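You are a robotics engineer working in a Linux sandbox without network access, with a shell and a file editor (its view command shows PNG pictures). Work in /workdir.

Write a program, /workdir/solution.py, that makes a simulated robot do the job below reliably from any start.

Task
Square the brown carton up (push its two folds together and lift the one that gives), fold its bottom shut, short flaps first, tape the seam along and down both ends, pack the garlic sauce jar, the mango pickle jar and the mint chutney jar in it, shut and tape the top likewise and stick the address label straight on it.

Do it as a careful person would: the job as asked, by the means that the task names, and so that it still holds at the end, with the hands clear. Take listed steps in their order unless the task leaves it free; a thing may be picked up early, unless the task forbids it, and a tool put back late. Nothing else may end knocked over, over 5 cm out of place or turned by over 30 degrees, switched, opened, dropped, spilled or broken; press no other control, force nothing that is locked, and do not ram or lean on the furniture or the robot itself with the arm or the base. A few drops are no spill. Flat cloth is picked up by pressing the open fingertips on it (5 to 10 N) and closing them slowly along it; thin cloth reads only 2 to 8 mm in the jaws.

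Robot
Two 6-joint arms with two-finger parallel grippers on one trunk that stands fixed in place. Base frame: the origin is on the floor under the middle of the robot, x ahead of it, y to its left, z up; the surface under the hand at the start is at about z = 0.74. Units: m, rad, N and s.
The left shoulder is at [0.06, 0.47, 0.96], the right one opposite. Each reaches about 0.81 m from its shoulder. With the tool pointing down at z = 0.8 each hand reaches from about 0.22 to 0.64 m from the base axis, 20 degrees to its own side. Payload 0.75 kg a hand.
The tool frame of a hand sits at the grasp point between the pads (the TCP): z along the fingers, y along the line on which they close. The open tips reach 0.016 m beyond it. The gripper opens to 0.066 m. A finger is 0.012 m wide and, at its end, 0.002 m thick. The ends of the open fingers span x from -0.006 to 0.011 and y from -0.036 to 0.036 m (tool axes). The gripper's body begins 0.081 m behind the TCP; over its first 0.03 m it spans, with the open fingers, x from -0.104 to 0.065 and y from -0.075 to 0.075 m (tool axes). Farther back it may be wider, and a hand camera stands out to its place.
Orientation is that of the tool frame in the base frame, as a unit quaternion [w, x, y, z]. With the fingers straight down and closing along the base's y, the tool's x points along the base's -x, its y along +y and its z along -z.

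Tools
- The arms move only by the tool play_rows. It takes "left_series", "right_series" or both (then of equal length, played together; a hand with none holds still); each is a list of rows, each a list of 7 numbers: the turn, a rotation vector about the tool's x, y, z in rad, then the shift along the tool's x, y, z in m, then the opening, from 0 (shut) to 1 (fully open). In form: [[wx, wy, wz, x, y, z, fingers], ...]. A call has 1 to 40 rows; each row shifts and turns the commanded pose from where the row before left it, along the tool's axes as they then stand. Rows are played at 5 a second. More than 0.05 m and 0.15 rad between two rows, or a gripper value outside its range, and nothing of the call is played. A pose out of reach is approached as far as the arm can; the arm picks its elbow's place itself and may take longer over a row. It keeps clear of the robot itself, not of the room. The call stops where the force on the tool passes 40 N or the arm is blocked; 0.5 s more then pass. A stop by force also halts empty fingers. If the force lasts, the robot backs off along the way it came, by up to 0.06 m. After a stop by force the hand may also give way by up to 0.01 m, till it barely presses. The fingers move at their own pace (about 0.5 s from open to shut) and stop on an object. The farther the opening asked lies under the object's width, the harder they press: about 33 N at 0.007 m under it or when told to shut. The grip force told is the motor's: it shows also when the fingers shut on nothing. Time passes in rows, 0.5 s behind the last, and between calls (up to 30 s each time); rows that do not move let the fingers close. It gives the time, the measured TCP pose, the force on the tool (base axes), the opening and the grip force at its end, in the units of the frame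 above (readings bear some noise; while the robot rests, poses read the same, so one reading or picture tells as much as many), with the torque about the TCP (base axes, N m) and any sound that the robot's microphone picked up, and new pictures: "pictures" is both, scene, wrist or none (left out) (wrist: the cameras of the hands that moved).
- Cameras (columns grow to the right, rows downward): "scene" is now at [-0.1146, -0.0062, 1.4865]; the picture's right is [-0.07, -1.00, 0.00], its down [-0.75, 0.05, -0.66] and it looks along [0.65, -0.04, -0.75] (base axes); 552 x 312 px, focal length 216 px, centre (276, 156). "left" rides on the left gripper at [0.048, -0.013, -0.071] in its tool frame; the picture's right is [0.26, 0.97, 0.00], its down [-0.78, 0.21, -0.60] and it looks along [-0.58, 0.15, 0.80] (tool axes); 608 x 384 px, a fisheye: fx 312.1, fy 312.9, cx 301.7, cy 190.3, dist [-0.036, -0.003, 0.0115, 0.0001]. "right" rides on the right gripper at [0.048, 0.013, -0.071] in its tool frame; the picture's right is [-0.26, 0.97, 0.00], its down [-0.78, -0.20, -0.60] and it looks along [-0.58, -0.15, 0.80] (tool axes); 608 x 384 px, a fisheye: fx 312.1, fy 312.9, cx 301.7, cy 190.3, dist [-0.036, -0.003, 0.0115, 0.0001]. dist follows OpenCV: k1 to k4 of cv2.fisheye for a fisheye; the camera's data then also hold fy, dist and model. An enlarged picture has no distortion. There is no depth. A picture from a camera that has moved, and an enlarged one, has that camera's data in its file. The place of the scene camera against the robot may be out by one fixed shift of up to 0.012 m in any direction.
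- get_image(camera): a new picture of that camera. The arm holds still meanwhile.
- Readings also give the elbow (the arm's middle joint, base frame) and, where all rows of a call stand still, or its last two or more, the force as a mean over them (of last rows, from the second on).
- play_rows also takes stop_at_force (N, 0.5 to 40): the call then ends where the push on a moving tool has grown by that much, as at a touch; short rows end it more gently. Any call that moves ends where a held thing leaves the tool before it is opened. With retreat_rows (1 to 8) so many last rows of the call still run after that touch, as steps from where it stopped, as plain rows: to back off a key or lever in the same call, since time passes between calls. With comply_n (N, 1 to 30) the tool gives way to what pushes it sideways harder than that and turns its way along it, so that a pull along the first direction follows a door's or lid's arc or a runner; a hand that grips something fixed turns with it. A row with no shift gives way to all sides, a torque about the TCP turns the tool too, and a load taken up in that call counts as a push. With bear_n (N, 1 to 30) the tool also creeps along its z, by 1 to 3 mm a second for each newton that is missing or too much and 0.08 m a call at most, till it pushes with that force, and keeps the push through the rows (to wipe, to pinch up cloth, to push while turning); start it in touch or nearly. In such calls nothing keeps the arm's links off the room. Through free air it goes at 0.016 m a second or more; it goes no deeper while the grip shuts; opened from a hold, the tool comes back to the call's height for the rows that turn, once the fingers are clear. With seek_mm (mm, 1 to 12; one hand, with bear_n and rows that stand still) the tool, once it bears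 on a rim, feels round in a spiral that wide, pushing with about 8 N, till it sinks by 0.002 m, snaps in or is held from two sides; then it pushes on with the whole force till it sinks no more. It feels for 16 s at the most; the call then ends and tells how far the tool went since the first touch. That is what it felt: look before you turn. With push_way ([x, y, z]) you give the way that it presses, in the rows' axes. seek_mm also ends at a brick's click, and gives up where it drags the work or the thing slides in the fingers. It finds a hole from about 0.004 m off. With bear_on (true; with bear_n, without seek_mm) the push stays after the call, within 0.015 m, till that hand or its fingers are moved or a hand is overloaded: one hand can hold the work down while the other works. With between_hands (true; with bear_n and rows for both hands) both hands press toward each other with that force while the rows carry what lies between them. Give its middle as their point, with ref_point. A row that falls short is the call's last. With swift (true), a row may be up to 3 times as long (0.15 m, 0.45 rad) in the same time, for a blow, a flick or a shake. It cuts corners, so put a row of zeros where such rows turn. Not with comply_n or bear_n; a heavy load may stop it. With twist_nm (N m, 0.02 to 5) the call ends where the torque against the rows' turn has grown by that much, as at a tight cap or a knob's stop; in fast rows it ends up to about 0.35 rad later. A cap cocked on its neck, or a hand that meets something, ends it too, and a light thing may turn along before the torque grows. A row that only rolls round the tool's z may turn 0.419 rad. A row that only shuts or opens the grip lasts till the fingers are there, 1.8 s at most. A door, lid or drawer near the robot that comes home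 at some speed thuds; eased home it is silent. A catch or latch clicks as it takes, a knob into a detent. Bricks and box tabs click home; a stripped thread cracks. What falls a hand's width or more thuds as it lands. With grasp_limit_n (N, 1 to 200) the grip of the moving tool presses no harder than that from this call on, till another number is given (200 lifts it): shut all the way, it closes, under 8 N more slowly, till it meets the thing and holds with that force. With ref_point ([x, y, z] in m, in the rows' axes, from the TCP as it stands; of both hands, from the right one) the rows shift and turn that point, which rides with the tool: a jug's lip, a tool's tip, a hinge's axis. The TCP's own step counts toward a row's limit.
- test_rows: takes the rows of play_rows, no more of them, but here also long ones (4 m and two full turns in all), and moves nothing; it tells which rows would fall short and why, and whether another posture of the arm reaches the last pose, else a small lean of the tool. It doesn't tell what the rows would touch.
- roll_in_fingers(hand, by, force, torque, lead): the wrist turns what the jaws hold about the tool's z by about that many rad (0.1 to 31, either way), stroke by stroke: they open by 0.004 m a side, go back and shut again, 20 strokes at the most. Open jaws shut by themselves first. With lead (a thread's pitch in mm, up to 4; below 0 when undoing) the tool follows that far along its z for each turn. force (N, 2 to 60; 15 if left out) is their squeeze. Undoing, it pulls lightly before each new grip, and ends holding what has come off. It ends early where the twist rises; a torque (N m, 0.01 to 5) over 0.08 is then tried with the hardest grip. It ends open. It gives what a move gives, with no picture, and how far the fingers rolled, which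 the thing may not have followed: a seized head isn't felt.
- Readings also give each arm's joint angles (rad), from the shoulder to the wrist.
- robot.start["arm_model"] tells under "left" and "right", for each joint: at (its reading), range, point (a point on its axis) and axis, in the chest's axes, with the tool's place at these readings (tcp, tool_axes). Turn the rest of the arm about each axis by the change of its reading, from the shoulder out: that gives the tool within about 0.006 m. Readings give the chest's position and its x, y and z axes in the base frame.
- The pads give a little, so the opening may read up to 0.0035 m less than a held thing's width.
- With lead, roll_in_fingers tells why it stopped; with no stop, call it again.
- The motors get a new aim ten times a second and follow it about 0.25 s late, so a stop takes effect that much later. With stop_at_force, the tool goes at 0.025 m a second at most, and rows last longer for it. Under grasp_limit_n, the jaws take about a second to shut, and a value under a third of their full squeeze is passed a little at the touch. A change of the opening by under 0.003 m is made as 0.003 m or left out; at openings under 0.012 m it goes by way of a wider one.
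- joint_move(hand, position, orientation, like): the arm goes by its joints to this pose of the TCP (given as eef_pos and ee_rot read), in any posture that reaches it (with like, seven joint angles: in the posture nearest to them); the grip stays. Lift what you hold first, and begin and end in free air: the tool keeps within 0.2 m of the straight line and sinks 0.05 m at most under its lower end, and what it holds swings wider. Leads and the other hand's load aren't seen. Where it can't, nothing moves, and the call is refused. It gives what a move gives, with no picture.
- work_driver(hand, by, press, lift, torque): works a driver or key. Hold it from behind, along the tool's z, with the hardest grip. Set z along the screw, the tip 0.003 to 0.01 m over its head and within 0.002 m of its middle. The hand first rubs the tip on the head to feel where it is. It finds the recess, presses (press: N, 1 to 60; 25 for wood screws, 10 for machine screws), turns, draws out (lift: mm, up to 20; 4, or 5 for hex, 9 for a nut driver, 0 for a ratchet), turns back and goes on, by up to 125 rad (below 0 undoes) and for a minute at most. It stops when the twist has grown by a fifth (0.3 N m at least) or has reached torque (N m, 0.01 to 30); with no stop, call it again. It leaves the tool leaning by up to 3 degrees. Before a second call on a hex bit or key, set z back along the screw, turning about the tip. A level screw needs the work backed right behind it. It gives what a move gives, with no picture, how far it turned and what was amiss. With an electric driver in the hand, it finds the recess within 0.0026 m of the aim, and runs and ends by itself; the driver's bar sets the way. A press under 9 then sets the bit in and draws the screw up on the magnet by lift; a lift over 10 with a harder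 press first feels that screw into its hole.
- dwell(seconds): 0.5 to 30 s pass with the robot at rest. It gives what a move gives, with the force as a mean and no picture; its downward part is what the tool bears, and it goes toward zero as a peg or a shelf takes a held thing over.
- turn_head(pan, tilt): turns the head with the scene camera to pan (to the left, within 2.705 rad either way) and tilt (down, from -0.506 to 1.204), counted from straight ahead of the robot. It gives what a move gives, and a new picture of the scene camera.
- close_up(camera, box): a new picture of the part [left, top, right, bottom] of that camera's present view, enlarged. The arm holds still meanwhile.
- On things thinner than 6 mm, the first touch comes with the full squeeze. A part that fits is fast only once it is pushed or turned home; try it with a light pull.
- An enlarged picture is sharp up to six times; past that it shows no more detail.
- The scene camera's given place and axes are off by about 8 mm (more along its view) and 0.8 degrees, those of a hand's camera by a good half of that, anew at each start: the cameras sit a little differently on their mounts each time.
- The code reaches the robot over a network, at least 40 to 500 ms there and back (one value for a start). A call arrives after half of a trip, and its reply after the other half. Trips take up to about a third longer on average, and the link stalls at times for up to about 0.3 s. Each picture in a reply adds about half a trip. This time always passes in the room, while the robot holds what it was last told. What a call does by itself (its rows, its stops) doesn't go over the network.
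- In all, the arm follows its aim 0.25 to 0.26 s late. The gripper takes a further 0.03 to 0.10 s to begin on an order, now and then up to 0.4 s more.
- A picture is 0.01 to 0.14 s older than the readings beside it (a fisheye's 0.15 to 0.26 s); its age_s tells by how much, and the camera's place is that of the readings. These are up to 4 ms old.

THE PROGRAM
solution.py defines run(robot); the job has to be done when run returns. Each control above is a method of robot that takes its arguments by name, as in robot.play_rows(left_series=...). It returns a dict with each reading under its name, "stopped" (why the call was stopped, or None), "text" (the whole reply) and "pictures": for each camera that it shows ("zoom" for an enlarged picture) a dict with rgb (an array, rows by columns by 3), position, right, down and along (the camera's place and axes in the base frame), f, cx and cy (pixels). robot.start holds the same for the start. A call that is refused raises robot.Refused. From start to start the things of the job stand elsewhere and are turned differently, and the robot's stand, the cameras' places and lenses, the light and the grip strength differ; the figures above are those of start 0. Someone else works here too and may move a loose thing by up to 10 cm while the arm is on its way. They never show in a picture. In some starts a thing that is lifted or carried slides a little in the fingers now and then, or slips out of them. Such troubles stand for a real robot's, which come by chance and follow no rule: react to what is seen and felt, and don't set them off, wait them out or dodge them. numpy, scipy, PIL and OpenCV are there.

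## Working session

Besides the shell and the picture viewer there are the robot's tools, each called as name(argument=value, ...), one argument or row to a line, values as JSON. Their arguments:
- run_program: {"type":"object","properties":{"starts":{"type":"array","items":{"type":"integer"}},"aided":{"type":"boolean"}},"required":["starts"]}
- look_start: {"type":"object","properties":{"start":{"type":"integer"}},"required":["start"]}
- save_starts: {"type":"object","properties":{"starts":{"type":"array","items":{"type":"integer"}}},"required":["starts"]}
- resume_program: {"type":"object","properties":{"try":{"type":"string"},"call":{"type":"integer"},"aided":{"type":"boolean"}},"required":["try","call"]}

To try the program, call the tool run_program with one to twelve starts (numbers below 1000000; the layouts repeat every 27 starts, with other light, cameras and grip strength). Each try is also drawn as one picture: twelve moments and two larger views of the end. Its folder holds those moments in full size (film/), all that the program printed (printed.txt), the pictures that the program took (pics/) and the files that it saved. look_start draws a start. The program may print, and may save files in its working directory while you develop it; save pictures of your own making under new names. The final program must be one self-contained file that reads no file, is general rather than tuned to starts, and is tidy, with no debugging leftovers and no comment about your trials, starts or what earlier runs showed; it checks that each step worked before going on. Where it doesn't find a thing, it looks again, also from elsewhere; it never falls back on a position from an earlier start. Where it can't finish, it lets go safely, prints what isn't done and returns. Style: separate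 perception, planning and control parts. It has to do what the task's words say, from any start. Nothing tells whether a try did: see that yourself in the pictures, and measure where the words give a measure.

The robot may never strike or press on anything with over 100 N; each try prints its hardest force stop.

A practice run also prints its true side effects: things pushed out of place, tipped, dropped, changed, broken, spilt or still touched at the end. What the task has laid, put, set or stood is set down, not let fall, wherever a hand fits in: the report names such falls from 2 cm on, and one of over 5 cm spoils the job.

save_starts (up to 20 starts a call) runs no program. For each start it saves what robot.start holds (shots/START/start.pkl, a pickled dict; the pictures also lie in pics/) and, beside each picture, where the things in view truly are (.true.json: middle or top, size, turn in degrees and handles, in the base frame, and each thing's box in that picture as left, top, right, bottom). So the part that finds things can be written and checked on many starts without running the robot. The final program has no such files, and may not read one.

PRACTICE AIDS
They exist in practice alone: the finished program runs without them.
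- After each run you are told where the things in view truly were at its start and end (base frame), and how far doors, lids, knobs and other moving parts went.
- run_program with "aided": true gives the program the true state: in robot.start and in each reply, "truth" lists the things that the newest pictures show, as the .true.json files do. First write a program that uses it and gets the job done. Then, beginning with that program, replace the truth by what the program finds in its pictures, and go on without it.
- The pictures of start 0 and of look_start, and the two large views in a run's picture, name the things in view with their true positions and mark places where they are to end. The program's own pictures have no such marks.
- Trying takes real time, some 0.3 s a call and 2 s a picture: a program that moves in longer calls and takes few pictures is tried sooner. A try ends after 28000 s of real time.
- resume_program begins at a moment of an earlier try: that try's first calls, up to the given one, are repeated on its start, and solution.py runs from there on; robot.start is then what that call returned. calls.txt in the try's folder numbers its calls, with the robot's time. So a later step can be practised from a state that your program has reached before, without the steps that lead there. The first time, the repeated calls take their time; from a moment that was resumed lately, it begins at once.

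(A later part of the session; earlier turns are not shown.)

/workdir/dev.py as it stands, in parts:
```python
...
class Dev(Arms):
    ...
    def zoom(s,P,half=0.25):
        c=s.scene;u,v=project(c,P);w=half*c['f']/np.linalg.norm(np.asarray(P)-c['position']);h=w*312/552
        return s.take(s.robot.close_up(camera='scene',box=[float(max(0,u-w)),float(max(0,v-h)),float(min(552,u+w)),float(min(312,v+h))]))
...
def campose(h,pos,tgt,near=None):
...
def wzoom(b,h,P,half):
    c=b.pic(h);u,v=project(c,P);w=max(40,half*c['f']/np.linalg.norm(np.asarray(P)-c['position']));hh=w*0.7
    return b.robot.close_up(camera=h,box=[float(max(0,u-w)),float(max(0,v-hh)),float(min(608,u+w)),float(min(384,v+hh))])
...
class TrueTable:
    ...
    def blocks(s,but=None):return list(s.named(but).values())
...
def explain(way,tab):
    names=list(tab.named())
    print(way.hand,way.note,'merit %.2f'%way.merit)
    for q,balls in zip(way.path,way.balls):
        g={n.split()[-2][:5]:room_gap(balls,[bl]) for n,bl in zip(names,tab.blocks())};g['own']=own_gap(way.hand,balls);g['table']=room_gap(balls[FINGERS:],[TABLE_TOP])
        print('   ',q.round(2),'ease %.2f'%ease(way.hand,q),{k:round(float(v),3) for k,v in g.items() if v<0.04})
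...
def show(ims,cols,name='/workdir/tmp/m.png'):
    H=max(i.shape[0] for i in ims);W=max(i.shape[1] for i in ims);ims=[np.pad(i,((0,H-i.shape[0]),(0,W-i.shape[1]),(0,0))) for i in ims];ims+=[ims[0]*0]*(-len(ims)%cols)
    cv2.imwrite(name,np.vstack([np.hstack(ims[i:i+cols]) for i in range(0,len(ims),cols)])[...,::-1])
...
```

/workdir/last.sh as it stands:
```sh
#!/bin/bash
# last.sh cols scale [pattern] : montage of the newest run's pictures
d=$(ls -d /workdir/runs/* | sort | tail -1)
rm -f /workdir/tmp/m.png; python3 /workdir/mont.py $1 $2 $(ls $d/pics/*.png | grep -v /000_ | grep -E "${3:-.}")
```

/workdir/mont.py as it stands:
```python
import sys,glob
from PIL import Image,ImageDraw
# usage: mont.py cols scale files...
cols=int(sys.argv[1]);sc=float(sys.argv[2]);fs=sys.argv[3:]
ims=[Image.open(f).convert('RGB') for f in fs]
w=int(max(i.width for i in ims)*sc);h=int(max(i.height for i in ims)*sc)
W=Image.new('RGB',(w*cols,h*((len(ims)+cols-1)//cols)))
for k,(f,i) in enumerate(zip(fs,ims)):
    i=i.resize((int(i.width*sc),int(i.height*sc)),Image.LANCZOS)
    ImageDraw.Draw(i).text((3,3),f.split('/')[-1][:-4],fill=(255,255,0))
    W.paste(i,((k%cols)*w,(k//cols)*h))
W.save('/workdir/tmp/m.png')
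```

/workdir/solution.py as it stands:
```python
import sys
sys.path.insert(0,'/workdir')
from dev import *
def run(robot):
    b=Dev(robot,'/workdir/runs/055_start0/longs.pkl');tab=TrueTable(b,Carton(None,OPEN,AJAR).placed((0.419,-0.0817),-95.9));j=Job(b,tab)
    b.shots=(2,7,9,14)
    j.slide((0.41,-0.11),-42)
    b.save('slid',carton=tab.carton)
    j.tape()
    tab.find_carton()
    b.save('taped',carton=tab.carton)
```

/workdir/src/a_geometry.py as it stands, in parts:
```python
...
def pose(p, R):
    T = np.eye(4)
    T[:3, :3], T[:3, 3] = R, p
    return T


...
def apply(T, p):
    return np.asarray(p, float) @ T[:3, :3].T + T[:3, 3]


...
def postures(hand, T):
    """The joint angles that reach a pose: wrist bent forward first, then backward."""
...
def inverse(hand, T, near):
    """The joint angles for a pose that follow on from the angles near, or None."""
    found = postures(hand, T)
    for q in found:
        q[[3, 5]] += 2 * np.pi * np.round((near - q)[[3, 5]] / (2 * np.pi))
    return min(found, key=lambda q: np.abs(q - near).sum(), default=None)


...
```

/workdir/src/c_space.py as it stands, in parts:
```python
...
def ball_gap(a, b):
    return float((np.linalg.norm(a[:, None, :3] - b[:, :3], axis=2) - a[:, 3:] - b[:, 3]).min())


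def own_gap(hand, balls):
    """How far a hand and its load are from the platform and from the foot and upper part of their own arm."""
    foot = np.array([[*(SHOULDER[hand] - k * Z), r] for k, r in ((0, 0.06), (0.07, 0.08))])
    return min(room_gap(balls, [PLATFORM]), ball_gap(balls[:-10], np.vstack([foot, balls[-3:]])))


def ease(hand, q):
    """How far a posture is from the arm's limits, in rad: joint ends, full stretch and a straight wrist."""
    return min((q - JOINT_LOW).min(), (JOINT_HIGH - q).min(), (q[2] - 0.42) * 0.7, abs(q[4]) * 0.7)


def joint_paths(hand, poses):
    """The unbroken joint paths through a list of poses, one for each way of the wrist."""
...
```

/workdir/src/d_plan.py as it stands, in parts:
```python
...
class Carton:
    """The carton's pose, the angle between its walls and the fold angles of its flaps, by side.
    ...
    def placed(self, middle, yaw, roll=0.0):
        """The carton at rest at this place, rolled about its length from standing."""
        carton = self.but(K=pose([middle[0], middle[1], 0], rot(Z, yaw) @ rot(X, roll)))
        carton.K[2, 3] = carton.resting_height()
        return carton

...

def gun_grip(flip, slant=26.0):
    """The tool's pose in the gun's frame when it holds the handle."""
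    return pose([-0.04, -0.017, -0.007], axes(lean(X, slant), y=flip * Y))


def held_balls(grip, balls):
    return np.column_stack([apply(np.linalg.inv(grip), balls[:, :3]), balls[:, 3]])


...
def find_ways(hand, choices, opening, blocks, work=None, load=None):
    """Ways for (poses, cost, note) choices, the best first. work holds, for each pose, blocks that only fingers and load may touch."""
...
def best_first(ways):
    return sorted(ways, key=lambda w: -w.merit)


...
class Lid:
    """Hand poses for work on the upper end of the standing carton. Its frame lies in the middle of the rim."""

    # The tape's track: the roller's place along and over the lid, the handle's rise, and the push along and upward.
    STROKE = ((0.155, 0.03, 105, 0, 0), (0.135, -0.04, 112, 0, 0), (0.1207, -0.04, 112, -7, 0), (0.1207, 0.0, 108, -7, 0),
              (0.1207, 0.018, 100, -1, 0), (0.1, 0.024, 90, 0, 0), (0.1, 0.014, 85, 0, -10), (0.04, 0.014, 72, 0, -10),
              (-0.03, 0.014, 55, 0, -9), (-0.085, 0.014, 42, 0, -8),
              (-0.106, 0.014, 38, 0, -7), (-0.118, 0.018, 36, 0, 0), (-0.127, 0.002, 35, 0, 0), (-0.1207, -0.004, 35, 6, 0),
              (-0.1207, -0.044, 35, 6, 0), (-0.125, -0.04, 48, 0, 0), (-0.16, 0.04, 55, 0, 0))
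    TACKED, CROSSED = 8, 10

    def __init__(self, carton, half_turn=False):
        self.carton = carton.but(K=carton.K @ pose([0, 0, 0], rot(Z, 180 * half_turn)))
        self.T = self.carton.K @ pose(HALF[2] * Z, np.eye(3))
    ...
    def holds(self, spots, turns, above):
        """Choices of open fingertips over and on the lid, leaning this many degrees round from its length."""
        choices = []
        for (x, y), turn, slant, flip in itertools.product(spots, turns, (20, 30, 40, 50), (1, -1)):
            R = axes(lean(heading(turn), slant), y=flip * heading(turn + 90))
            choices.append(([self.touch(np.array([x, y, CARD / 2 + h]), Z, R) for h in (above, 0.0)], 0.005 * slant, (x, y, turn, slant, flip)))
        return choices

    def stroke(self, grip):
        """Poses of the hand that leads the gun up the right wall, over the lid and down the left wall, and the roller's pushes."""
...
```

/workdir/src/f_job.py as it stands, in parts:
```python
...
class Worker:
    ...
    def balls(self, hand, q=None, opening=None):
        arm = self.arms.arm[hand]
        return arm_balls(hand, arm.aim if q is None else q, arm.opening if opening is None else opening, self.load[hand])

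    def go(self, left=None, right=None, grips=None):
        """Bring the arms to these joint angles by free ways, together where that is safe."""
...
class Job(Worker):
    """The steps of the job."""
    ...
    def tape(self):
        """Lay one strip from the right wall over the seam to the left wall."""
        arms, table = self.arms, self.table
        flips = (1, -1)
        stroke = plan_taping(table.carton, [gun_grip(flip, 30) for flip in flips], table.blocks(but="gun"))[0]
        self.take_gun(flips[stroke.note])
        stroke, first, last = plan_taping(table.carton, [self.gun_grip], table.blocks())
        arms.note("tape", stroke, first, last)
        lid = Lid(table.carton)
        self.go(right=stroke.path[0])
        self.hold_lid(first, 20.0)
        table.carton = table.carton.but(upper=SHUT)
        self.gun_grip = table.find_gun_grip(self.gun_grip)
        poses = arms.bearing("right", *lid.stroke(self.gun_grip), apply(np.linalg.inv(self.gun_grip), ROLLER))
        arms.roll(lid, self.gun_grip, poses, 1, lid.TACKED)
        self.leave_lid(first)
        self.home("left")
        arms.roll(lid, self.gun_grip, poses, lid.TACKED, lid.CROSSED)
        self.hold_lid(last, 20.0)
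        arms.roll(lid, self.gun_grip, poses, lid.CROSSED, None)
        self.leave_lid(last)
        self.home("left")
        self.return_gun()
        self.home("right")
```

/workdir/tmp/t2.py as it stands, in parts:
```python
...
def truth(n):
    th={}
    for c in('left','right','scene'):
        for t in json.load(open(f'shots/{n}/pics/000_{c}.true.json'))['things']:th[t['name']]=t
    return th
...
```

```bash
cd /workdir; cat > tmp/dbg1.py <<'E'
import sys
sys.path.insert(0,'/workdir')
from dev import *
d=pickle.load(open('/workdir/runs/055_start0/longs.pkl','rb'))
class B: truth=d['truth'];robot=None
tab=TrueTable(B,None);tab.gun_lifted=True
for mid,yaw in (((0.41,-0.11),-42),):
  c=Carton(None,OPEN,AJAR).placed(mid,yaw);lid=Lid(c)
  for sl in (22,26,30,34):
    for flip in (1,-1):
        grip=gun_grip(flip,sl);poses=lid.stroke(grip)[0]
        print(sl,flip)
        for q0 in postures('right',poses[0]):
            q=q0;out=[]
            for T in poses:
                q=inverse('right',T,q)
                if q is None:break
                out.append(q)
            out=np.array(out);print('  ',len(out),out.min(0).round(2),out.max(0).round(2))
        for path in joint_paths('right',poses):
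            w=Way('right',poses,path,0.33,held_balls(grip,GUN_BALLS),0,0)
            if sl in (26,):explain(w,tab)
print(JOINT_LOW,JOINT_HIGH)
E
python3 tmp/dbg1.py
```

```text
22 1
   17 [ 0.12 -0.08  1.53  1.15 -1.02  0.48] [1.58 0.45 1.94 2.35 0.8  1.95]
   17 [ 0.12 -0.08  1.53 -1.99 -0.8  -2.66] [ 1.58  0.45  1.94 -0.79  1.02 -1.19]
22 -1
   17 [ 0.12 -0.08  1.53  1.15 -1.02 -2.66] [ 1.58  0.45  1.94  2.35  0.8  -1.19]
   17 [ 0.12 -0.08  1.53 -1.99 -0.8   0.48] [ 1.58  0.45  1.94 -0.79  1.02  1.95]
26 1
   17 [ 0.12 -0.07  1.46 -1.56  0.22  1.83] [1.59 0.47 1.89 1.37 1.08 4.26]
   17 [ 0.12 -0.07  1.46 -4.71 -1.08 -1.31] [ 1.59  0.47  1.89 -1.77 -0.22  1.11]
26 -1
   17 [ 0.12 -0.07  1.46 -1.56  0.22 -1.31] [1.59 0.47 1.89 1.37 1.08 1.11]
   17 [ 0.12 -0.07  1.46 -4.71 -1.08  1.83] [ 1.59  0.47  1.89 -1.77 -0.22  4.26]
30 1
   17 [ 0.12 -0.06  1.39 -1.47  0.33  1.95] [1.6  0.49 1.83 1.23 1.13 4.16]
   17 [ 0.12 -0.06  1.39 -4.61 -1.13 -1.19] [ 1.6   0.49  1.83 -1.91 -0.33  1.02]
30 -1
   17 [ 0.12 -0.06  1.39 -1.47  0.33 -1.19] [1.6  0.49 1.83 1.23 1.13 1.02]
   17 [ 0.12 -0.06  1.39 -4.61 -1.13  1.95] [ 1.6   0.49  1.83 -1.91 -0.33  4.16]
34 1
   17 [ 0.13 -0.04  1.32 -1.39  0.44  2.07] [1.6  0.51 1.77 1.11 1.2  4.07]
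   17 [ 0.13 -0.04  1.32 -4.53 -1.2  -1.07] [ 1.6   0.51  1.77 -2.03 -0.44  0.93]
34 -1
   17 [ 0.13 -0.04  1.32 -1.39  0.44 -1.07] [1.6  0.51 1.77 1.11 1.2  0.93]
   17 [ 0.13 -0.04  1.32 -4.53 -1.2   2.07] [ 1.6   0.51  1.77 -2.03 -0.44  4.07]
[-3.054  -1.815   0.035  -3.054  -1.8326 -3.054 ] [3.054  1.2217 3.106  3.054  2.199  3.054 ]
```

```bash
cd /workdir; cat > tmp/reach5.py <<'E'
import sys
sys.path.insert(0,'/workdir')
from dev import *
from multiprocessing import Pool
def merit(a):
    lower,x,y,yaw=a
    c=Carton(None,lower,AJAR).placed((x,y),yaw);lid=Lid(c);best=(-9,0)
    for flip in (1,-1):
        m=9;why=''
        for sl in (25,31):
            grip=gun_grip(flip,sl);poses=lid.stroke(grip)[0];mm=(-9,'x')
            for path in joint_paths('right',poses):
                e=min(ease('right',q) for q in path)/0.25
                if e<0:continue
                w=Way('right',poses,path,0.33,held_balls(grip,GUN_BALLS),0,0)
                g=min(own_gap('right',b) for b in w.balls)/0.03
                mm=max(mm,min((e,'e'),(g,'o')))
            if mm[0]<m:m,why=mm
        best=max(best,(m,why+('+' if flip>0 else '-'))) if m>best[0] else best
    return best
if __name__=='__main__':
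  with Pool(2) as P:
    for lower in (OPEN,SHUT):
        for yaw in (-90,-75,-60,-45,-30,-15):
            print('lower',lower[0],'yaw',yaw)
            ys=(0,-0.06,-0.12,-0.18,-0.24)
            for x in (0.36,0.40,0.44,0.48):
                r=P.map(merit,[(lower,x,y,yaw) for y in ys])
                print('  x',x,' '.join('%5.2f%-2s'%v if v[0]>-5 else '   .   ' for v in r))
E
time python3 tmp/reach5.py
```

```text
lower 0 yaw -90
  x 0.36    .       .       .       .       .   
  x 0.4    .       .       .       .       .   
  x 0.44    .       .       .       .       .   
  x 0.48    .       .       .       .       .   
lower 0 yaw -75
  x 0.36    .       .       .     0.35e-  0.87e-
  x 0.4    .       .       .       .     0.72e-
  x 0.44    .       .       .       .     0.61e-
  x 0.48    .       .       .       .     0.55e-
lower 0 yaw -60
  x 0.36    .       .       .     0.59e-    .   
  x 0.4    .       .     0.62e-    .       .   
  x 0.44    .       .     0.57e-    .       .   
  x 0.48    .       .     0.57e-    .       .   
lower 0 yaw -45
  x 0.36    .       .       .       .       .   
  x 0.4    .       .       .       .       .   
  x 0.44    .       .       .       .       .   
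  x 0.48    .     0.77e-  0.54e-    .       .   
lower 0 yaw -30
  x 0.36    .       .       .       .       .   
  x 0.4    .       .       .       .       .   
  x 0.44    .       .       .       .       .   
  x 0.48    .       .       .       .       .   
lower 0 yaw -15
  x 0.36    .       .       .       .       .   
  x 0.4    .       .       .       .       .   
  x 0.44    .       .       .       .       .   
  x 0.48    .       .       .       .       .   
lower 90 yaw -90
  x 0.36    .       .       .       .       .   
  x 0.4    .       .       .       .       .   
  x 0.44    .       .       .       .       .   
  x 0.48    .       .       .       .       .   
lower 90 yaw -75
  x 0.36    .       .       .       .       .   
  x 0.4    .       .       .       .       .   
  x 0.44    .       .       .       .     0.11e-
  x 0.48    .       .       .       .     0.18e-
lower 90 yaw -60
  x 0.36    .       .       .       .     0.65e+
  x 0.4    .       .       .       .     0.73e+
  x 0.44    .       .     0.15e-    .     0.60e+
  x 0.48    .       .     0.02e-    .     0.43e+
lower 90 yaw -45
  x 0.36    .       .     0.56e+  0.47e+    .   
  x 0.4    .       .     0.55e+  0.29e+  0.27e+
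  x 0.44    .       .       .       .     0.40e+
  x 0.48    .       .       .       .     0.54e+
lower 90 yaw -30
  x 0.36    .       .     0.24e+  0.56e+  0.62o+
  x 0.4  0.07e-    .     0.42e+  0.76e+  0.71e+
  x 0.44    .     0.40e+  0.62e+  0.73e+    .   
  x 0.48    .       .     0.36e+    .       .   
lower 90 yaw -15
  x 0.36  0.32o+  0.32o+    .       .       .   
  x 0.4    .       .       .       .       .   
  x 0.44    .       .       .       .       .   
  x 0.48    .       .       .       .       .   
real	0m2.737s
user	0m3.681s
sys	0m0.199s
```

```bash
cd /workdir; sed -i 's/j.slide((0.41,-0.11),-42)/j.slide((0.42,-0.12),-62)/' solution.py; sed -i 's/def gun_grip(flip, slant=26.0)/def gun_grip(flip, slant=30.0)/' src/d_plan.py; sed -i 's/gun_grip(flip, 30) for/gun_grip(flip) for/' src/f_job.py; python3 fake.py 0 runs/055_start0/longs.pkl
```

```text
slide [((70, 70, 1), 1.0), ((70, 70, 1), 1.0)]
saved slid t 13.7Traceback (most recent call last):
  File "/workdir/fake.py", line 52, in <module>
    runpy.run_path('/workdir/solution.py')['run'](f);print('dry run ok: t=%.0f calls=%d'%(f.t,f.calls))
    ~~~~~~~~~~~~~~~~~~~~~~~~~~~~~~~~~~~~~~~~~~~~~^^^
  File "/workdir/solution.py", line 9, in run
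    j.tape()
    ~~~~~~^^
  File "/workdir/src/f_job.py", line 109, in tape
    stroke = plan_taping(table.carton, [gun_grip(flip) for flip in flips], table.blocks(but="gun"))[0]
             ~~~~~~~~~~~^^^^^^^^^^^^^^^^^^^^^^^^^^^^^^^^^^^^^^^^^^^^^^^^^^^^^^^^^^^^^^^^^^^^^^^^^^^
  File "/workdir/src/d_plan.py", line 297, in plan_taping
    way_beside(find_ways("left", last, 1.0, blocks, flat), np.vstack(stroke.balls[lid.CROSSED - 1:])))
    ~~~~~~~~~~^^^^^^^^^^^^^^^^^^^^^^^^^^^^^^^^^^^^^^^^^^^^^^^^^^^^^^^^^^^^^^^^^^^^^^^^^^^^^^^^^^^^^^^
  File "/workdir/src/d_plan.py", line 163, in way_beside
    raise Trouble("the hands are in each other's way")
a_geometry.Trouble: the hands are in each other's way
```

```bash
cd /workdir; cat > tmp/dbg2.py <<'E'
import sys
sys.path.insert(0,'/workdir')
from dev import *
d=pickle.load(open('/workdir/runs/055_start0/longs.pkl','rb'))
class B: truth=d['truth'];robot=None
tab=TrueTable(B,None);tab.gun_lifted=True;blocks=tab.blocks()
for lower,mid,yaw in ((OPEN,(0.42,-0.12),-62),(OPEN,(0.38,-0.2),-75),(OPEN,(0.41,-0.11),-42),(SHUT,(0.42,-0.17),-32),(SHUT,(0.40,-0.12),-42)):
    c=Carton(None,lower,AJAR).placed(mid,yaw);lid=Lid(c)
    strokes=best_first([w for f in (1,-1) for w in find_ways('right',[(lid.stroke(gun_grip(f))[0],0,f)],0.33,blocks,[lid.blocks(SHUT)]*17,held_balls(gun_grip(f),GUN_BALLS))])
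    print(lower,mid,yaw,[(w.note,round(w.merit,2)) for w in strokes])
    if not strokes:continue
    st=strokes[0];flat=[lid.blocks(SHUT)]*2
    for nm,ch,sl in (('first',lid.holds([(-0.035, 0), (-0.06, 0)], (-30,-15, 0, 15,30), 0.09),slice(0,8)),('last',lid.holds([(x, y) for x in (-0.04, 0.0, 0.04,0.08) for y in (0, 0.03)], (-120,-90, -60, -30), 0.05),slice(9,None))):
        W=find_ways('left',ch,1.0,blocks,flat)
        r=sorted([(round(ball_gap(np.vstack(w.balls),np.vstack(st.balls[sl])),3),round(float(w.merit),2),w.note) for w in W],key=lambda t:-min(t[0]/0.03,t[1]))
        print('  ',nm,len(W),r[:4])
E
time python3 tmp/dbg2.py
```

```text
(0, 0, 0, 0) (0.42, -0.12) -62 [(-1, np.float64(0.63))]
   first 91 [(0.026, 0.85, (-0.06, 0, -15, 30, -1)), (0.028, 0.8, (-0.06, 0, -30, 40, 1)), (0.028, 0.8, (-0.06, 0, -30, 40, 1)), (0.045, 0.8, (-0.06, 0, -30, 40, -1))]
   last 28 [(-0.027, 0.54, (0.0, 0.03, -30, 50, 1)), (-0.027, 0.54, (0.0, 0.03, -30, 50, 1)), (-0.027, 0.54, (0.0, 0.03, -30, 50, -1)), (-0.027, 0.54, (0.0, 0.03, -30, 50, -1))]
(0, 0, 0, 0) (0.38, -0.2) -75 [(-1, 1.0)]
   first 43 [(0.027, 0.75, (-0.035, 0, 0, 50, 1)), (0.031, 0.75, (-0.035, 0, 0, 50, -1)), (0.05, 0.75, (-0.06, 0, -15, 50, 1)), (0.05, 0.75, (-0.06, 0, -15, 50, 1))]
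   last 0 []
(0, 0, 0, 0) (0.41, -0.11) -42 [(-1, np.float64(0.93))]
   first 94 [(0.025, 0.8, (-0.035, 0, -30, 40, -1)), (0.028, 0.8, (-0.06, 0, -30, 40, 1)), (0.045, 0.8, (-0.06, 0, -30, 40, -1)), (0.029, 0.8, (-0.06, 0, -15, 40, 1))]
   last 84 [(0.013, 0.61, (0.0, 0.03, -60, 50, 1)), (0.013, 0.61, (0.0, 0.03, -60, 50, 1)), (0.013, 0.61, (0.0, 0.03, -60, 50, -1)), (0.013, 0.61, (0.0, 0.03, -60, 50, -1))]
(90, 90, 90, 90) (0.42, -0.17) -32 []
(90, 90, 90, 90) (0.4, -0.12) -42 [(1, np.float64(0.45)), (1, np.float64(0.45)), (-1, np.float64(0.45)), (-1, np.float64(0.45))]
   first 111 [(0.025, 0.8, (-0.035, 0, -30, 40, -1)), (0.028, 0.8, (-0.06, 0, -30, 40, 1)), (0.045, 0.8, (-0.06, 0, -30, 40, -1)), (0.028, 0.8, (-0.06, 0, 0, 40, 1))]
   last 110 [(0.013, 0.75, (0.0, 0.03, -60, 50, 1)), (0.013, 0.75, (0.0, 0.03, -60, 50, 1)), (0.013, 0.75, (0.0, 0.03, -60, 50, -1)), (0.013, 0.75, (0.0, 0.03, -60, 50, -1))]
real	0m2.048s
user	0m1.895s
sys	0m0.264s
```

```bash
cd /workdir; sed -i 's/j.slide((0.42,-0.12),-62)/j.slide((0.41,-0.11),-42)/' solution.py; python3 - <<'E'
import re
p='/workdir/src/d_plan.py';s=open(p).read()
s=s.replace("def gun_grip(flip, slant=30.0)","def gun_grip(flip, slant=33.0)")
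s=s.replace("""((0.155, 0.03, 105, 0, 0), (0.135, -0.04, 112, 0, 0), (0.1207, -0.04, 112, -7, 0), (0.1207, 0.0, 108, -7, 0),
              (0.1207, 0.018, 100, -1, 0), (0.1, 0.024, 90, 0, 0),""","""((0.155, 0.03, 115, 0, 0), (0.135, -0.04, 122, 0, 0), (0.1207, -0.04, 122, -7, 0), (0.1207, 0.0, 114, -7, 0),
              (0.1207, 0.018, 103, -1, 0), (0.1, 0.024, 90, 0, 0),""")
open(p,'w').write(s)
E
python3 fake.py 0 runs/055_start0/longs.pkl
```

```text
slide [((70, 70, 1), 1.0), ((25, 25, -1), 0.8)]
saved slid t 16.7
tape [(0, 0.78), ((-0.06, 0, 0, 40, -1), 0.8), ((0.0, 0.03, -60, 50, -1), 0.04)]
1 read [137.   3. -37.] t6 0.00 0.0 [] [0.348, -0.071] -96.0
2 read [104.   2. -29.] t6 0.00 0.0 [] [0.348, -0.071] -96.0
3 read [101.   3.  11.] t6 0.00 0.0 [] [0.348, -0.071] -96.0
4 read [118.   3.  23.] t6 0.00 0.0 [] [0.348, -0.071] -96.0
5 read [101.   3.  29.] t6 0.00 0.0 [] [0.348, -0.071] -96.0
6 read [100.  -5.   4.] t6 0.00 0.0 [] [0.348, -0.071] -96.0
7 read [37. -5.  3.] t6 0.00 0.0 [] [0.348, -0.071] -96.0
8 read [-40.  -2.   3.] t6 0.00 0.0 [] [0.348, -0.071] -96.0
9 read [-97.  -1.   0.] t6 0.00 0.0 [] [0.348, -0.071] -96.0
10 read [-117.   -1.    1.] t6 0.00 0.0 [] [0.348, -0.071] -96.0
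11 read [-121.    2.   21.] t6 0.00 0.0 [] [0.348, -0.071] -96.0
12 read [-130.    2.    4.] t6 0.00 0.0 [] [0.348, -0.071] -96.0
13 read [-109.   -0.    5.] t6 0.00 0.0 [] [0.348, -0.071] -96.0
14 read [-109.   -0.  -35.] t6 0.00 0.0 [] [0.348, -0.071] -96.0
15 read [-128.    3.  -37.] t6 0.00 0.0 [] [0.348, -0.071] -96.0
16 read [-162.    2.   44.] t6 0.00 0.0 [] [0.348, -0.071] -96.0
saved taped t 138.2
dry run ok: t=138 calls=45
```

resume_program(
  try="055_start0",
  call=137,
  aided=true,
)

```text
start 0: the program ran to its end; ended at 358 s after 56 calls; force stops 0; side effects: none; picture: runs/064_start0/film.png
truly, at the start (base frame, m): brown carton middle [0.442, -0.068, 0.742], turned -69.0 degrees; garlic sauce jar middle [0.42, 0.348, 0.782], turned -90.0 degrees; brown carton inside top [0.401, -0.085, 0.813], turned -69.0 degrees; mango pickle jar middle [0.42, 0.268, 0.782], turned -90.0 degrees; mint chutney jar middle [0.42, 0.188, 0.782], turned -90.0 degrees; address label middle [0.56, 0.224, 0.815], turned -101.0 degrees; brown carton left bottom flap middle [0.353, -0.066, 0.748], turned to 0.0 degrees (shut 90.0, open 0.0); brown carton front bottom flap middle [0.362, -0.1, 0.742], turned to 0.0 degrees (shut 90.0, open 0.0); brown carton left wall middle [0.429, -0.036, 0.748], turned to 2.0 degrees (shut 90.0, open 0.0); brown carton left top flap middle [0.506, -0.006, 0.748], turned to 0.0 degrees (shut 90.0, open 0.0); brown carton front top flap middle [0.523, -0.037, 0.742], turned to 0.0 degrees (shut 90.0, open 0.0); brown carton back bottom flap middle [0.413, -0.23, 0.751], turned to 0.0 degrees (shut 90.0, open 0.0); brown carton back wall middle [0.493, -0.199, 0.751], turned to 178.0 degrees (shut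 90.0, open 0.0); preserves board middle [0.42, 0.268, 0.744], turned -90.0 degrees; brown carton back top flap middle [0.574, -0.167, 0.751], turned to 0.0 degrees (shut 90.0, open 0.0); label feeder middle [0.592, 0.217, 0.777], turned -101.0 degrees
truly, at the end (base frame, m): brown carton middle [0.353, -0.172, 0.861], turned -40.0 degrees; garlic sauce jar middle [0.42, 0.348, 0.782], turned -90.0 degrees; brown carton inside top [0.399, -0.117, 0.906], turned -40.0 degrees; mango pickle jar middle [0.42, 0.268, 0.782], turned -90.0 degrees; mint chutney jar middle [0.42, 0.188, 0.782], turned -90.0 degrees; address label middle [0.56, 0.224, 0.815], turned -101.0 degrees; striped tea towel middle [0.016, 0.63, 0.987], its own corners [[0.157, 0.637, 0.862], [-0.118, 0.643, 0.861], [-0.118, 0.621, 0.87], [0.156, 0.625, 0.869]], 6% lying open; brown carton front bottom flap middle [0.376, -0.145, 0.912], turned to 90.3 degrees (shut 90.0, open 0.0); brown carton right bottom flap middle [0.457, -0.164, 0.908], turned to 90.0 degrees (shut 90.0, open 0.0); brown carton right wall middle [0.483, -0.189, 0.861], turned to 87.2 degrees (shut 90.0, open 0.0); brown carton left bottom flap middle [0.347, -0.074, 0.908], turned to 90.0 degrees (shut 90.0, open 0.0); preserves board middle [0.42, 0.268, 0.744], turned -90.0 degrees; brown carton back bottom flap middle [0.428, -0.094, 0.912], turned to 90.3 degrees (shut 90.0, open 0.0); brown carton front top flap middle [0.353, -0.171, 0.775], turned to 1.3 degrees (shut 90.0, open 0.0); red tape gun middle [0.488, -0.487, 0.769], turned 18.0 degrees; brown carton left wall middle [0.321, -0.05, 0.861], turned to 87.2 degrees (shut 90.0, open 0.0)
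truly, parts that move: brown carton left bottom flap turns from 90 (shut) to 0 (open) degrees: 0 at the start, 0 to 90 on the way, 90 at the end; brown carton front bottom flap turns from 90 (shut) to 0 (open) degrees: 0 at the start, 0 to 90.3 on the way, 90.3 at the end; brown carton left wall turns from 90 (shut) to 0 (open) degrees: 2 at the start, 2 to 87.6 on the way, 87.2 at the end; brown carton left top flap turns from 90 (shut) to 0 (open) degrees: 0 at the start, 0 to 0 on the way, 0 at the end; brown carton front top flap turns from 90 (shut) to 0 (open) degrees: 0 at the start, 0 to 1.3 on the way, 1.3 at the end; brown carton back bottom flap turns from 90 (shut) to 0 (open) degrees: 0 at the start, 0 to 90.3 on the way, 90.3 at the end; brown carton back wall turns from 90 (shut) to 0 (open) degrees: 178 at the start, 92.4 to 178 on the way, 92.8 at the end; brown carton back top flap turns from 90 (shut) to 0 (open) degrees: 0 at the start, 0 to 0 on the way, 0 at the end
slide [((70, 70, 1), 1.0), ((25, 25, -1), 0.8)]
carton moved by [-8. -9. -1.] 0.4
    sq=87.6 bb=46.7 fb=44.5 lb=88.3 rb=88.4 C[0.352, -0.171, 0.861] y-42 t90
saved slid t 233.3
H [-0.0349 -0.015  -0.0076] [ 0.5705 -0.0147 -0.8212] [-0.0113 -0.9999  0.0101] beta 34.8
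tape [(0, 0.94), ((-0.06, 0, 0, 40, -1), 0.8), ((0.0, 0.03, -60, 50, 1), 0.06)]
H [-0.0355 -0.0193 -0.01  ] [ 0.5696  0.0099 -0.8218] [ 0.002  -0.9999 -0.0107] beta 34.7
1 read [138.   0. -43.] true [139.   2. -43.] beta 35.0 t6 -0.10 0.0219 [] [0.351, -0.169] -41.0
2 read [117.  -2. -42.] true [118.  -1. -42.] beta 35.0 t6 -0.55 0.0219 ['rip'] [0.351, -0.168] -41.0
3 read [116.  -2.  -3.] true [118.  -1.  -3.] beta 35.1 t6 -0.44 0.0219 ['rip'] [0.351, -0.168] -41.0
4 read [117.   2.  15.] true [120.   4.  14.] beta 35.0 t6 0.13 0.0219 [] [0.351, -0.168] -41.0
5 read [98.  3. 22.] true [99.  5. 22.] beta 35.2 t6 0.14 0.0219 [] [0.351, -0.168] -41.0
6 read [99. -0. 14.] true [102.   2.  13.] beta 35.1 t6 0.20 0.0219 ['rip'] [0.351, -0.167] -41.0
7 read [38. -1. 14.] true [38.  0. 14.] beta 35.4 t6 -0.08 0.0219 ['rip', 'rip'] [0.351, -0.167] -41.0
8 read [-34.   2.  14.] true [-34.   1.  14.] beta 34.9 t6 -0.49 0.0219 ['rip', 'rip'] [0.35, -0.168] -41.0
9 read [-93.   2.  12.] true [-92.   0.  14.] beta 34.6 t6 -0.57 0.0219 ['rip', 'rip'] [0.35, -0.168] -41.0
10 read [-124.   -1.    0.] true [-125.   -3.   -2.] beta 34.4 t6 0.10 0.0216 ['rip'] [0.35, -0.168] -41.0
11 read [-126.    2.   11.] true [-127.   -0.   10.] beta 34.6 t6 0.30 0.0219 [] [0.35, -0.168] -41.0
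12 read [-134.   -1.   -3.] true [-133.   -3.   -3.] beta 34.7 t6 0.22 0.0219 [] [0.35, -0.168] -41.0
13 read [-121.   -0.   -3.] true [-125.   -2.   -6.] beta 34.7 t6 0.65 0.0219 ['rip'] [0.35, -0.168] -41.0
14 read [-126.   11.  -11.] true [-124.   -3.   -8.] beta 30.2 t6 -0.39 0.0221 [] [0.35, -0.168] -41.0
15 read [-134.   10.  -17.] true [-121.   -4.   -5.] beta 30.4 t6 -0.55 0.023 [] [0.353, -0.172] -40.0
16 read [-168.    0.   35.] true [-172.   -3.   33.] beta 34.6 t6 0.13 0.0219 [] [0.353, -0.172] -40.0
H [-0.0345 -0.0137 -0.0124] [ 0.5722  0.0213 -0.8198] [ 0.0142 -0.9998 -0.016 ] beta 34.9
NOTE ['heard: snap']
carton moved by [ 0. -0. -1.] 1.0
    sq=87.2 bb=90.3 fb=90.3 ft=1.3 lb=90 rb=90 C[0.353, -0.172, 0.861] y-40 t90
saved taped t 357.8
```

```bash
cd /workdir; ls runs/064_start0/pics | head -40; ./last.sh 3 0.6 zoom
```

```text
177_zoom.json
177_zoom.png
187_zoom.json
187_zoom.png
194_zoom.json
194_zoom.png
198_zoom.json
198_zoom.png
204_zoom.json
204_zoom.png
210_zoom.json
210_zoom.png
223_zoom.json
223_zoom.png
229_zoom.json
229_zoom.png
236_zoom.json
236_zoom.png
```

View /workdir/tmp/m.png

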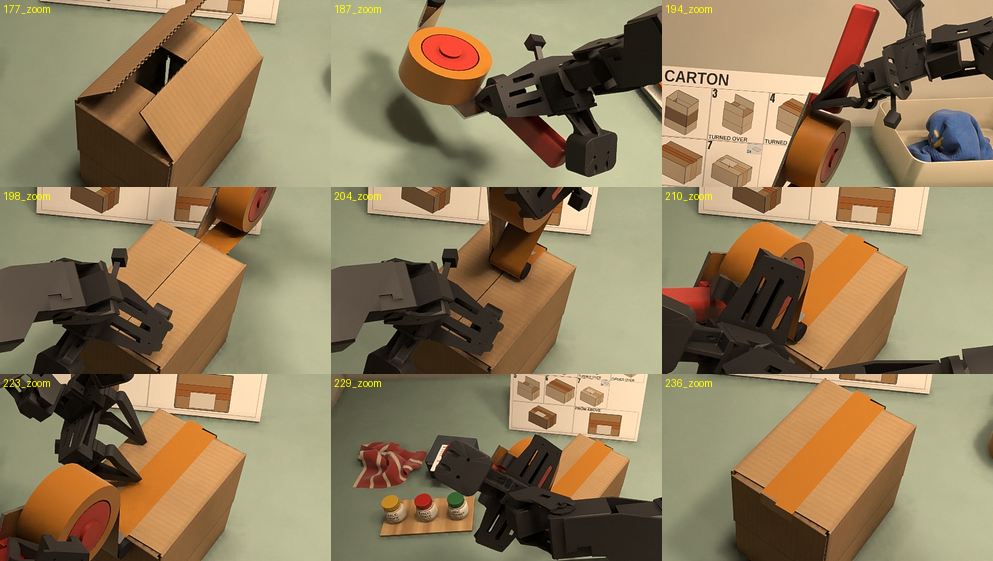

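```bash
cd /workdir; python3 mont.py 2 1.25 runs/064_start0/pics/{187,198,204,223}_zoom.png; ls tmp/*.png | head -50
```

```text
tmp/m.png
tmp/m1.png
tmp/m2.png
```

View /workdir/tmp/m.png

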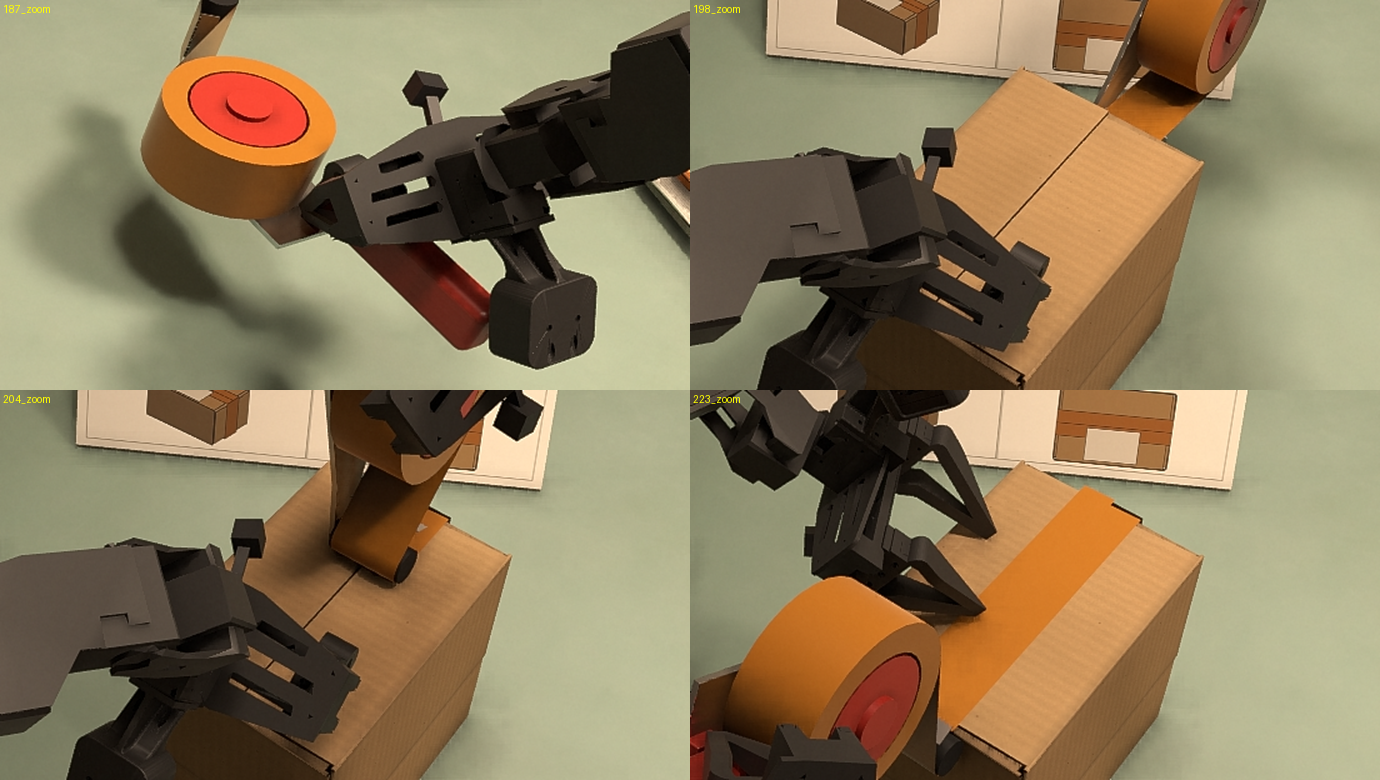

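```bash
cd /workdir; tail -3 runs/064_start0/calls.txt; grep -n "joint_move\|close_up" runs/064_start0/calls.txt | tail -12
cat > solution.py <<'E'
import sys
sys.path.insert(0,'/workdir')
from dev import *
def run(robot):
    b=Dev(robot,'/workdir/runs/064_start0/taped.pkl');tab=TrueTable(b,b.mem['carton']);j=Job(b,tab)
    G=pose([0.488,-0.487,0.769],rot(Z,18));P=apply(G,[0.135,-0.04,0])
    for d in ([-0.01,0,0.16],[-0.02,0.1,0.12]):
        T=campose('right',P+d,P);j.go(right=postures('right',T)[0],grips={'right':1});wzoom(b,'right',P,0.06);print(b.truth['red tape gun'])
E
python3 fake.py 0 runs/064_start0/taped.pkl
```

```text
191 351.9 s play_rows
192 357.8 s play_rows
193 358.0 s close_up
130:130 205.4 s close_up
133:133 209.3 s close_up
136:136 215.1 s close_up
141:141 233.5 s close_up
150:150 249.5 s close_up
156:156 270.1 s close_up
159:159 274.7 s close_up
165:165 286.2 s close_up
170:170 303.0 s close_up
182:182 324.3 s close_up
187:187 338.1 s close_up
193:193 358.0 s close_up
{'name': 'red tape gun', 'centre': [0.488, -0.487, 0.769], 'size': [0.307, 0.125, 0.058], 'yaw': 18.0, 'tilt': 0, 'foot_top_z': [0.74, 0.798], 'handles': [[0.405, -0.533, 0.769]]}
{'name': 'red tape gun', 'centre': [0.488, -0.487, 0.769], 'size': [0.307, 0.125, 0.058], 'yaw': 18.0, 'tilt': 0, 'foot_top_z': [0.74, 0.798], 'handles': [[0.405, -0.533, 0.769]]}
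dry run ok: t=6 calls=3
```

resume_program(
  try="064_start0",
  call=193,
  aided=true,
)

```text
start 0: the program ran to its end; ended at 365 s after 6 calls; force stops 0; side effects: none; picture: runs/065_start0/film.png
truly, at the start (base frame, m): brown carton middle [0.442, -0.068, 0.742], turned -69.0 degrees; garlic sauce jar middle [0.42, 0.348, 0.782], turned -90.0 degrees; brown carton inside top [0.401, -0.085, 0.813], turned -69.0 degrees; mango pickle jar middle [0.42, 0.268, 0.782], turned -90.0 degrees; mint chutney jar middle [0.42, 0.188, 0.782], turned -90.0 degrees; address label middle [0.56, 0.224, 0.815], turned -101.0 degrees; brown carton left bottom flap middle [0.353, -0.066, 0.748], turned to 0.0 degrees (shut 90.0, open 0.0); brown carton front bottom flap middle [0.362, -0.1, 0.742], turned to 0.0 degrees (shut 90.0, open 0.0); brown carton left wall middle [0.429, -0.036, 0.748], turned to 2.0 degrees (shut 90.0, open 0.0); brown carton left top flap middle [0.506, -0.006, 0.748], turned to 0.0 degrees (shut 90.0, open 0.0); brown carton front top flap middle [0.523, -0.037, 0.742], turned to 0.0 degrees (shut 90.0, open 0.0); brown carton back bottom flap middle [0.413, -0.23, 0.751], turned to 0.0 degrees (shut 90.0, open 0.0); brown carton back wall middle [0.493, -0.199, 0.751], turned to 178.0 degrees (shut 90.0, open 0.0); preserves board middle [0.42, 0.268, 0.744], turned -90.0 degrees; brown carton back top flap middle [0.574, -0.167, 0.751], turned to 0.0 degrees (shut 90.0, open 0.0); label feeder middle [0.592, 0.217, 0.777], turned -101.0 degrees
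truly, at the end (base frame, m): brown carton middle [0.353, -0.172, 0.861], turned -40.0 degrees; garlic sauce jar middle [0.42, 0.348, 0.782], turned -90.0 degrees; brown carton inside top [0.399, -0.117, 0.906], turned -40.0 degrees; mango pickle jar middle [0.42, 0.268, 0.782], turned -90.0 degrees; mint chutney jar middle [0.42, 0.188, 0.782], turned -90.0 degrees; address label middle [0.56, 0.224, 0.815], turned -101.0 degrees; red tape gun middle [0.488, -0.487, 0.769], turned 18.0 degrees; carton leaflet middle [0.802, -0.165, 0.873], turned -102.0 degrees; striped tea towel middle [0.016, 0.63, 0.987], its own corners [[0.157, 0.637, 0.862], [-0.118, 0.643, 0.861], [-0.118, 0.621, 0.87], [0.156, 0.625, 0.869]], 6% lying open; brown carton right bottom flap middle [0.457, -0.164, 0.908], turned to 90.0 degrees (shut 90.0, open 0.0); brown carton front top flap middle [0.353, -0.171, 0.775], turned to 1.3 degrees (shut 90.0, open 0.0); brown carton front bottom flap middle [0.376, -0.145, 0.912], turned to 90.3 degrees (shut 90.0, open 0.0); brown carton back bottom flap middle [0.428, -0.094, 0.912], turned to 90.3 degrees (shut 90.0, open 0.0); preserves board middle [0.42, 0.268, 0.744], turned -90.0 degrees; brown carton back wall middle [0.451, -0.067, 0.861], turned to 92.8 degrees (shut 90.0, open 0.0); blue t-shirt middle [0.933, -0.731, 0.776], its own corners (two of the hem, then the upper outer ends) [[0.854, -0.735, 0.745], [0.926, -0.727, 0.745], [0.982, -0.829, 0.745], [0.878, -0.654, 0.745]], the middle of its top edge [1.017, -0.754, 0.749], 21% lying open
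truly, parts that move: brown carton left bottom flap turns from 90 (shut) to 0 (open) degrees: 0 at the start, 0 to 90 on the way, 90 at the end; brown carton front bottom flap turns from 90 (shut) to 0 (open) degrees: 0 at the start, 0 to 90.3 on the way, 90.3 at the end; brown carton left wall turns from 90 (shut) to 0 (open) degrees: 2 at the start, 2 to 87.6 on the way, 87.2 at the end; brown carton left top flap turns from 90 (shut) to 0 (open) degrees: 0 at the start, 0 to 0 on the way, 0 at the end; brown carton front top flap turns from 90 (shut) to 0 (open) degrees: 0 at the start, 0 to 1.3 on the way, 1.3 at the end; brown carton back bottom flap turns from 90 (shut) to 0 (open) degrees: 0 at the start, 0 to 90.3 on the way, 90.3 at the end; brown carton back wall turns from 90 (shut) to 0 (open) degrees: 178 at the start, 92.4 to 178 on the way, 92.8 at the end; brown carton back top flap turns from 90 (shut) to 0 (open) degrees: 0 at the start, 0 to 0 on the way, 0 at the end
{'name': 'red tape gun', 'centre': [0.488, -0.487, 0.769], 'size': [0.307, 0.125, 0.058], 'yaw': 18.0, 'tilt': 0, 'foot_top_z': [0.74, 0.798], 'handles': [[0.405, -0.533, 0.769]]}
{'name': 'red tape gun', 'centre': [0.488, -0.487, 0.769], 'size': [0.307, 0.125, 0.058], 'yaw': 18.0, 'tilt': 0, 'foot_top_z': [0.74, 0.798], 'handles': [[0.405, -0.533, 0.769]]}
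```

```bash
cd /workdir; cat > tmp/g1.py <<'E'
import sys,glob,json
sys.path.insert(0,'/workdir')
from dev import *
from PIL import Image
G=pose([0.488,-0.487,0.769],rot(Z,18));ims=[]
for f in sorted(glob.glob('/workdir/runs/065_start0/pics/*zoom.png'))[-2:]:
    c=json.load(open(f[:-3]+'json'));c['rgb']=np.array(Image.open(f).convert('RGB'));ims.append(c['rgb'])
show(ims,2)
E
python3 tmp/g1.py
```

```text
(no output)
```

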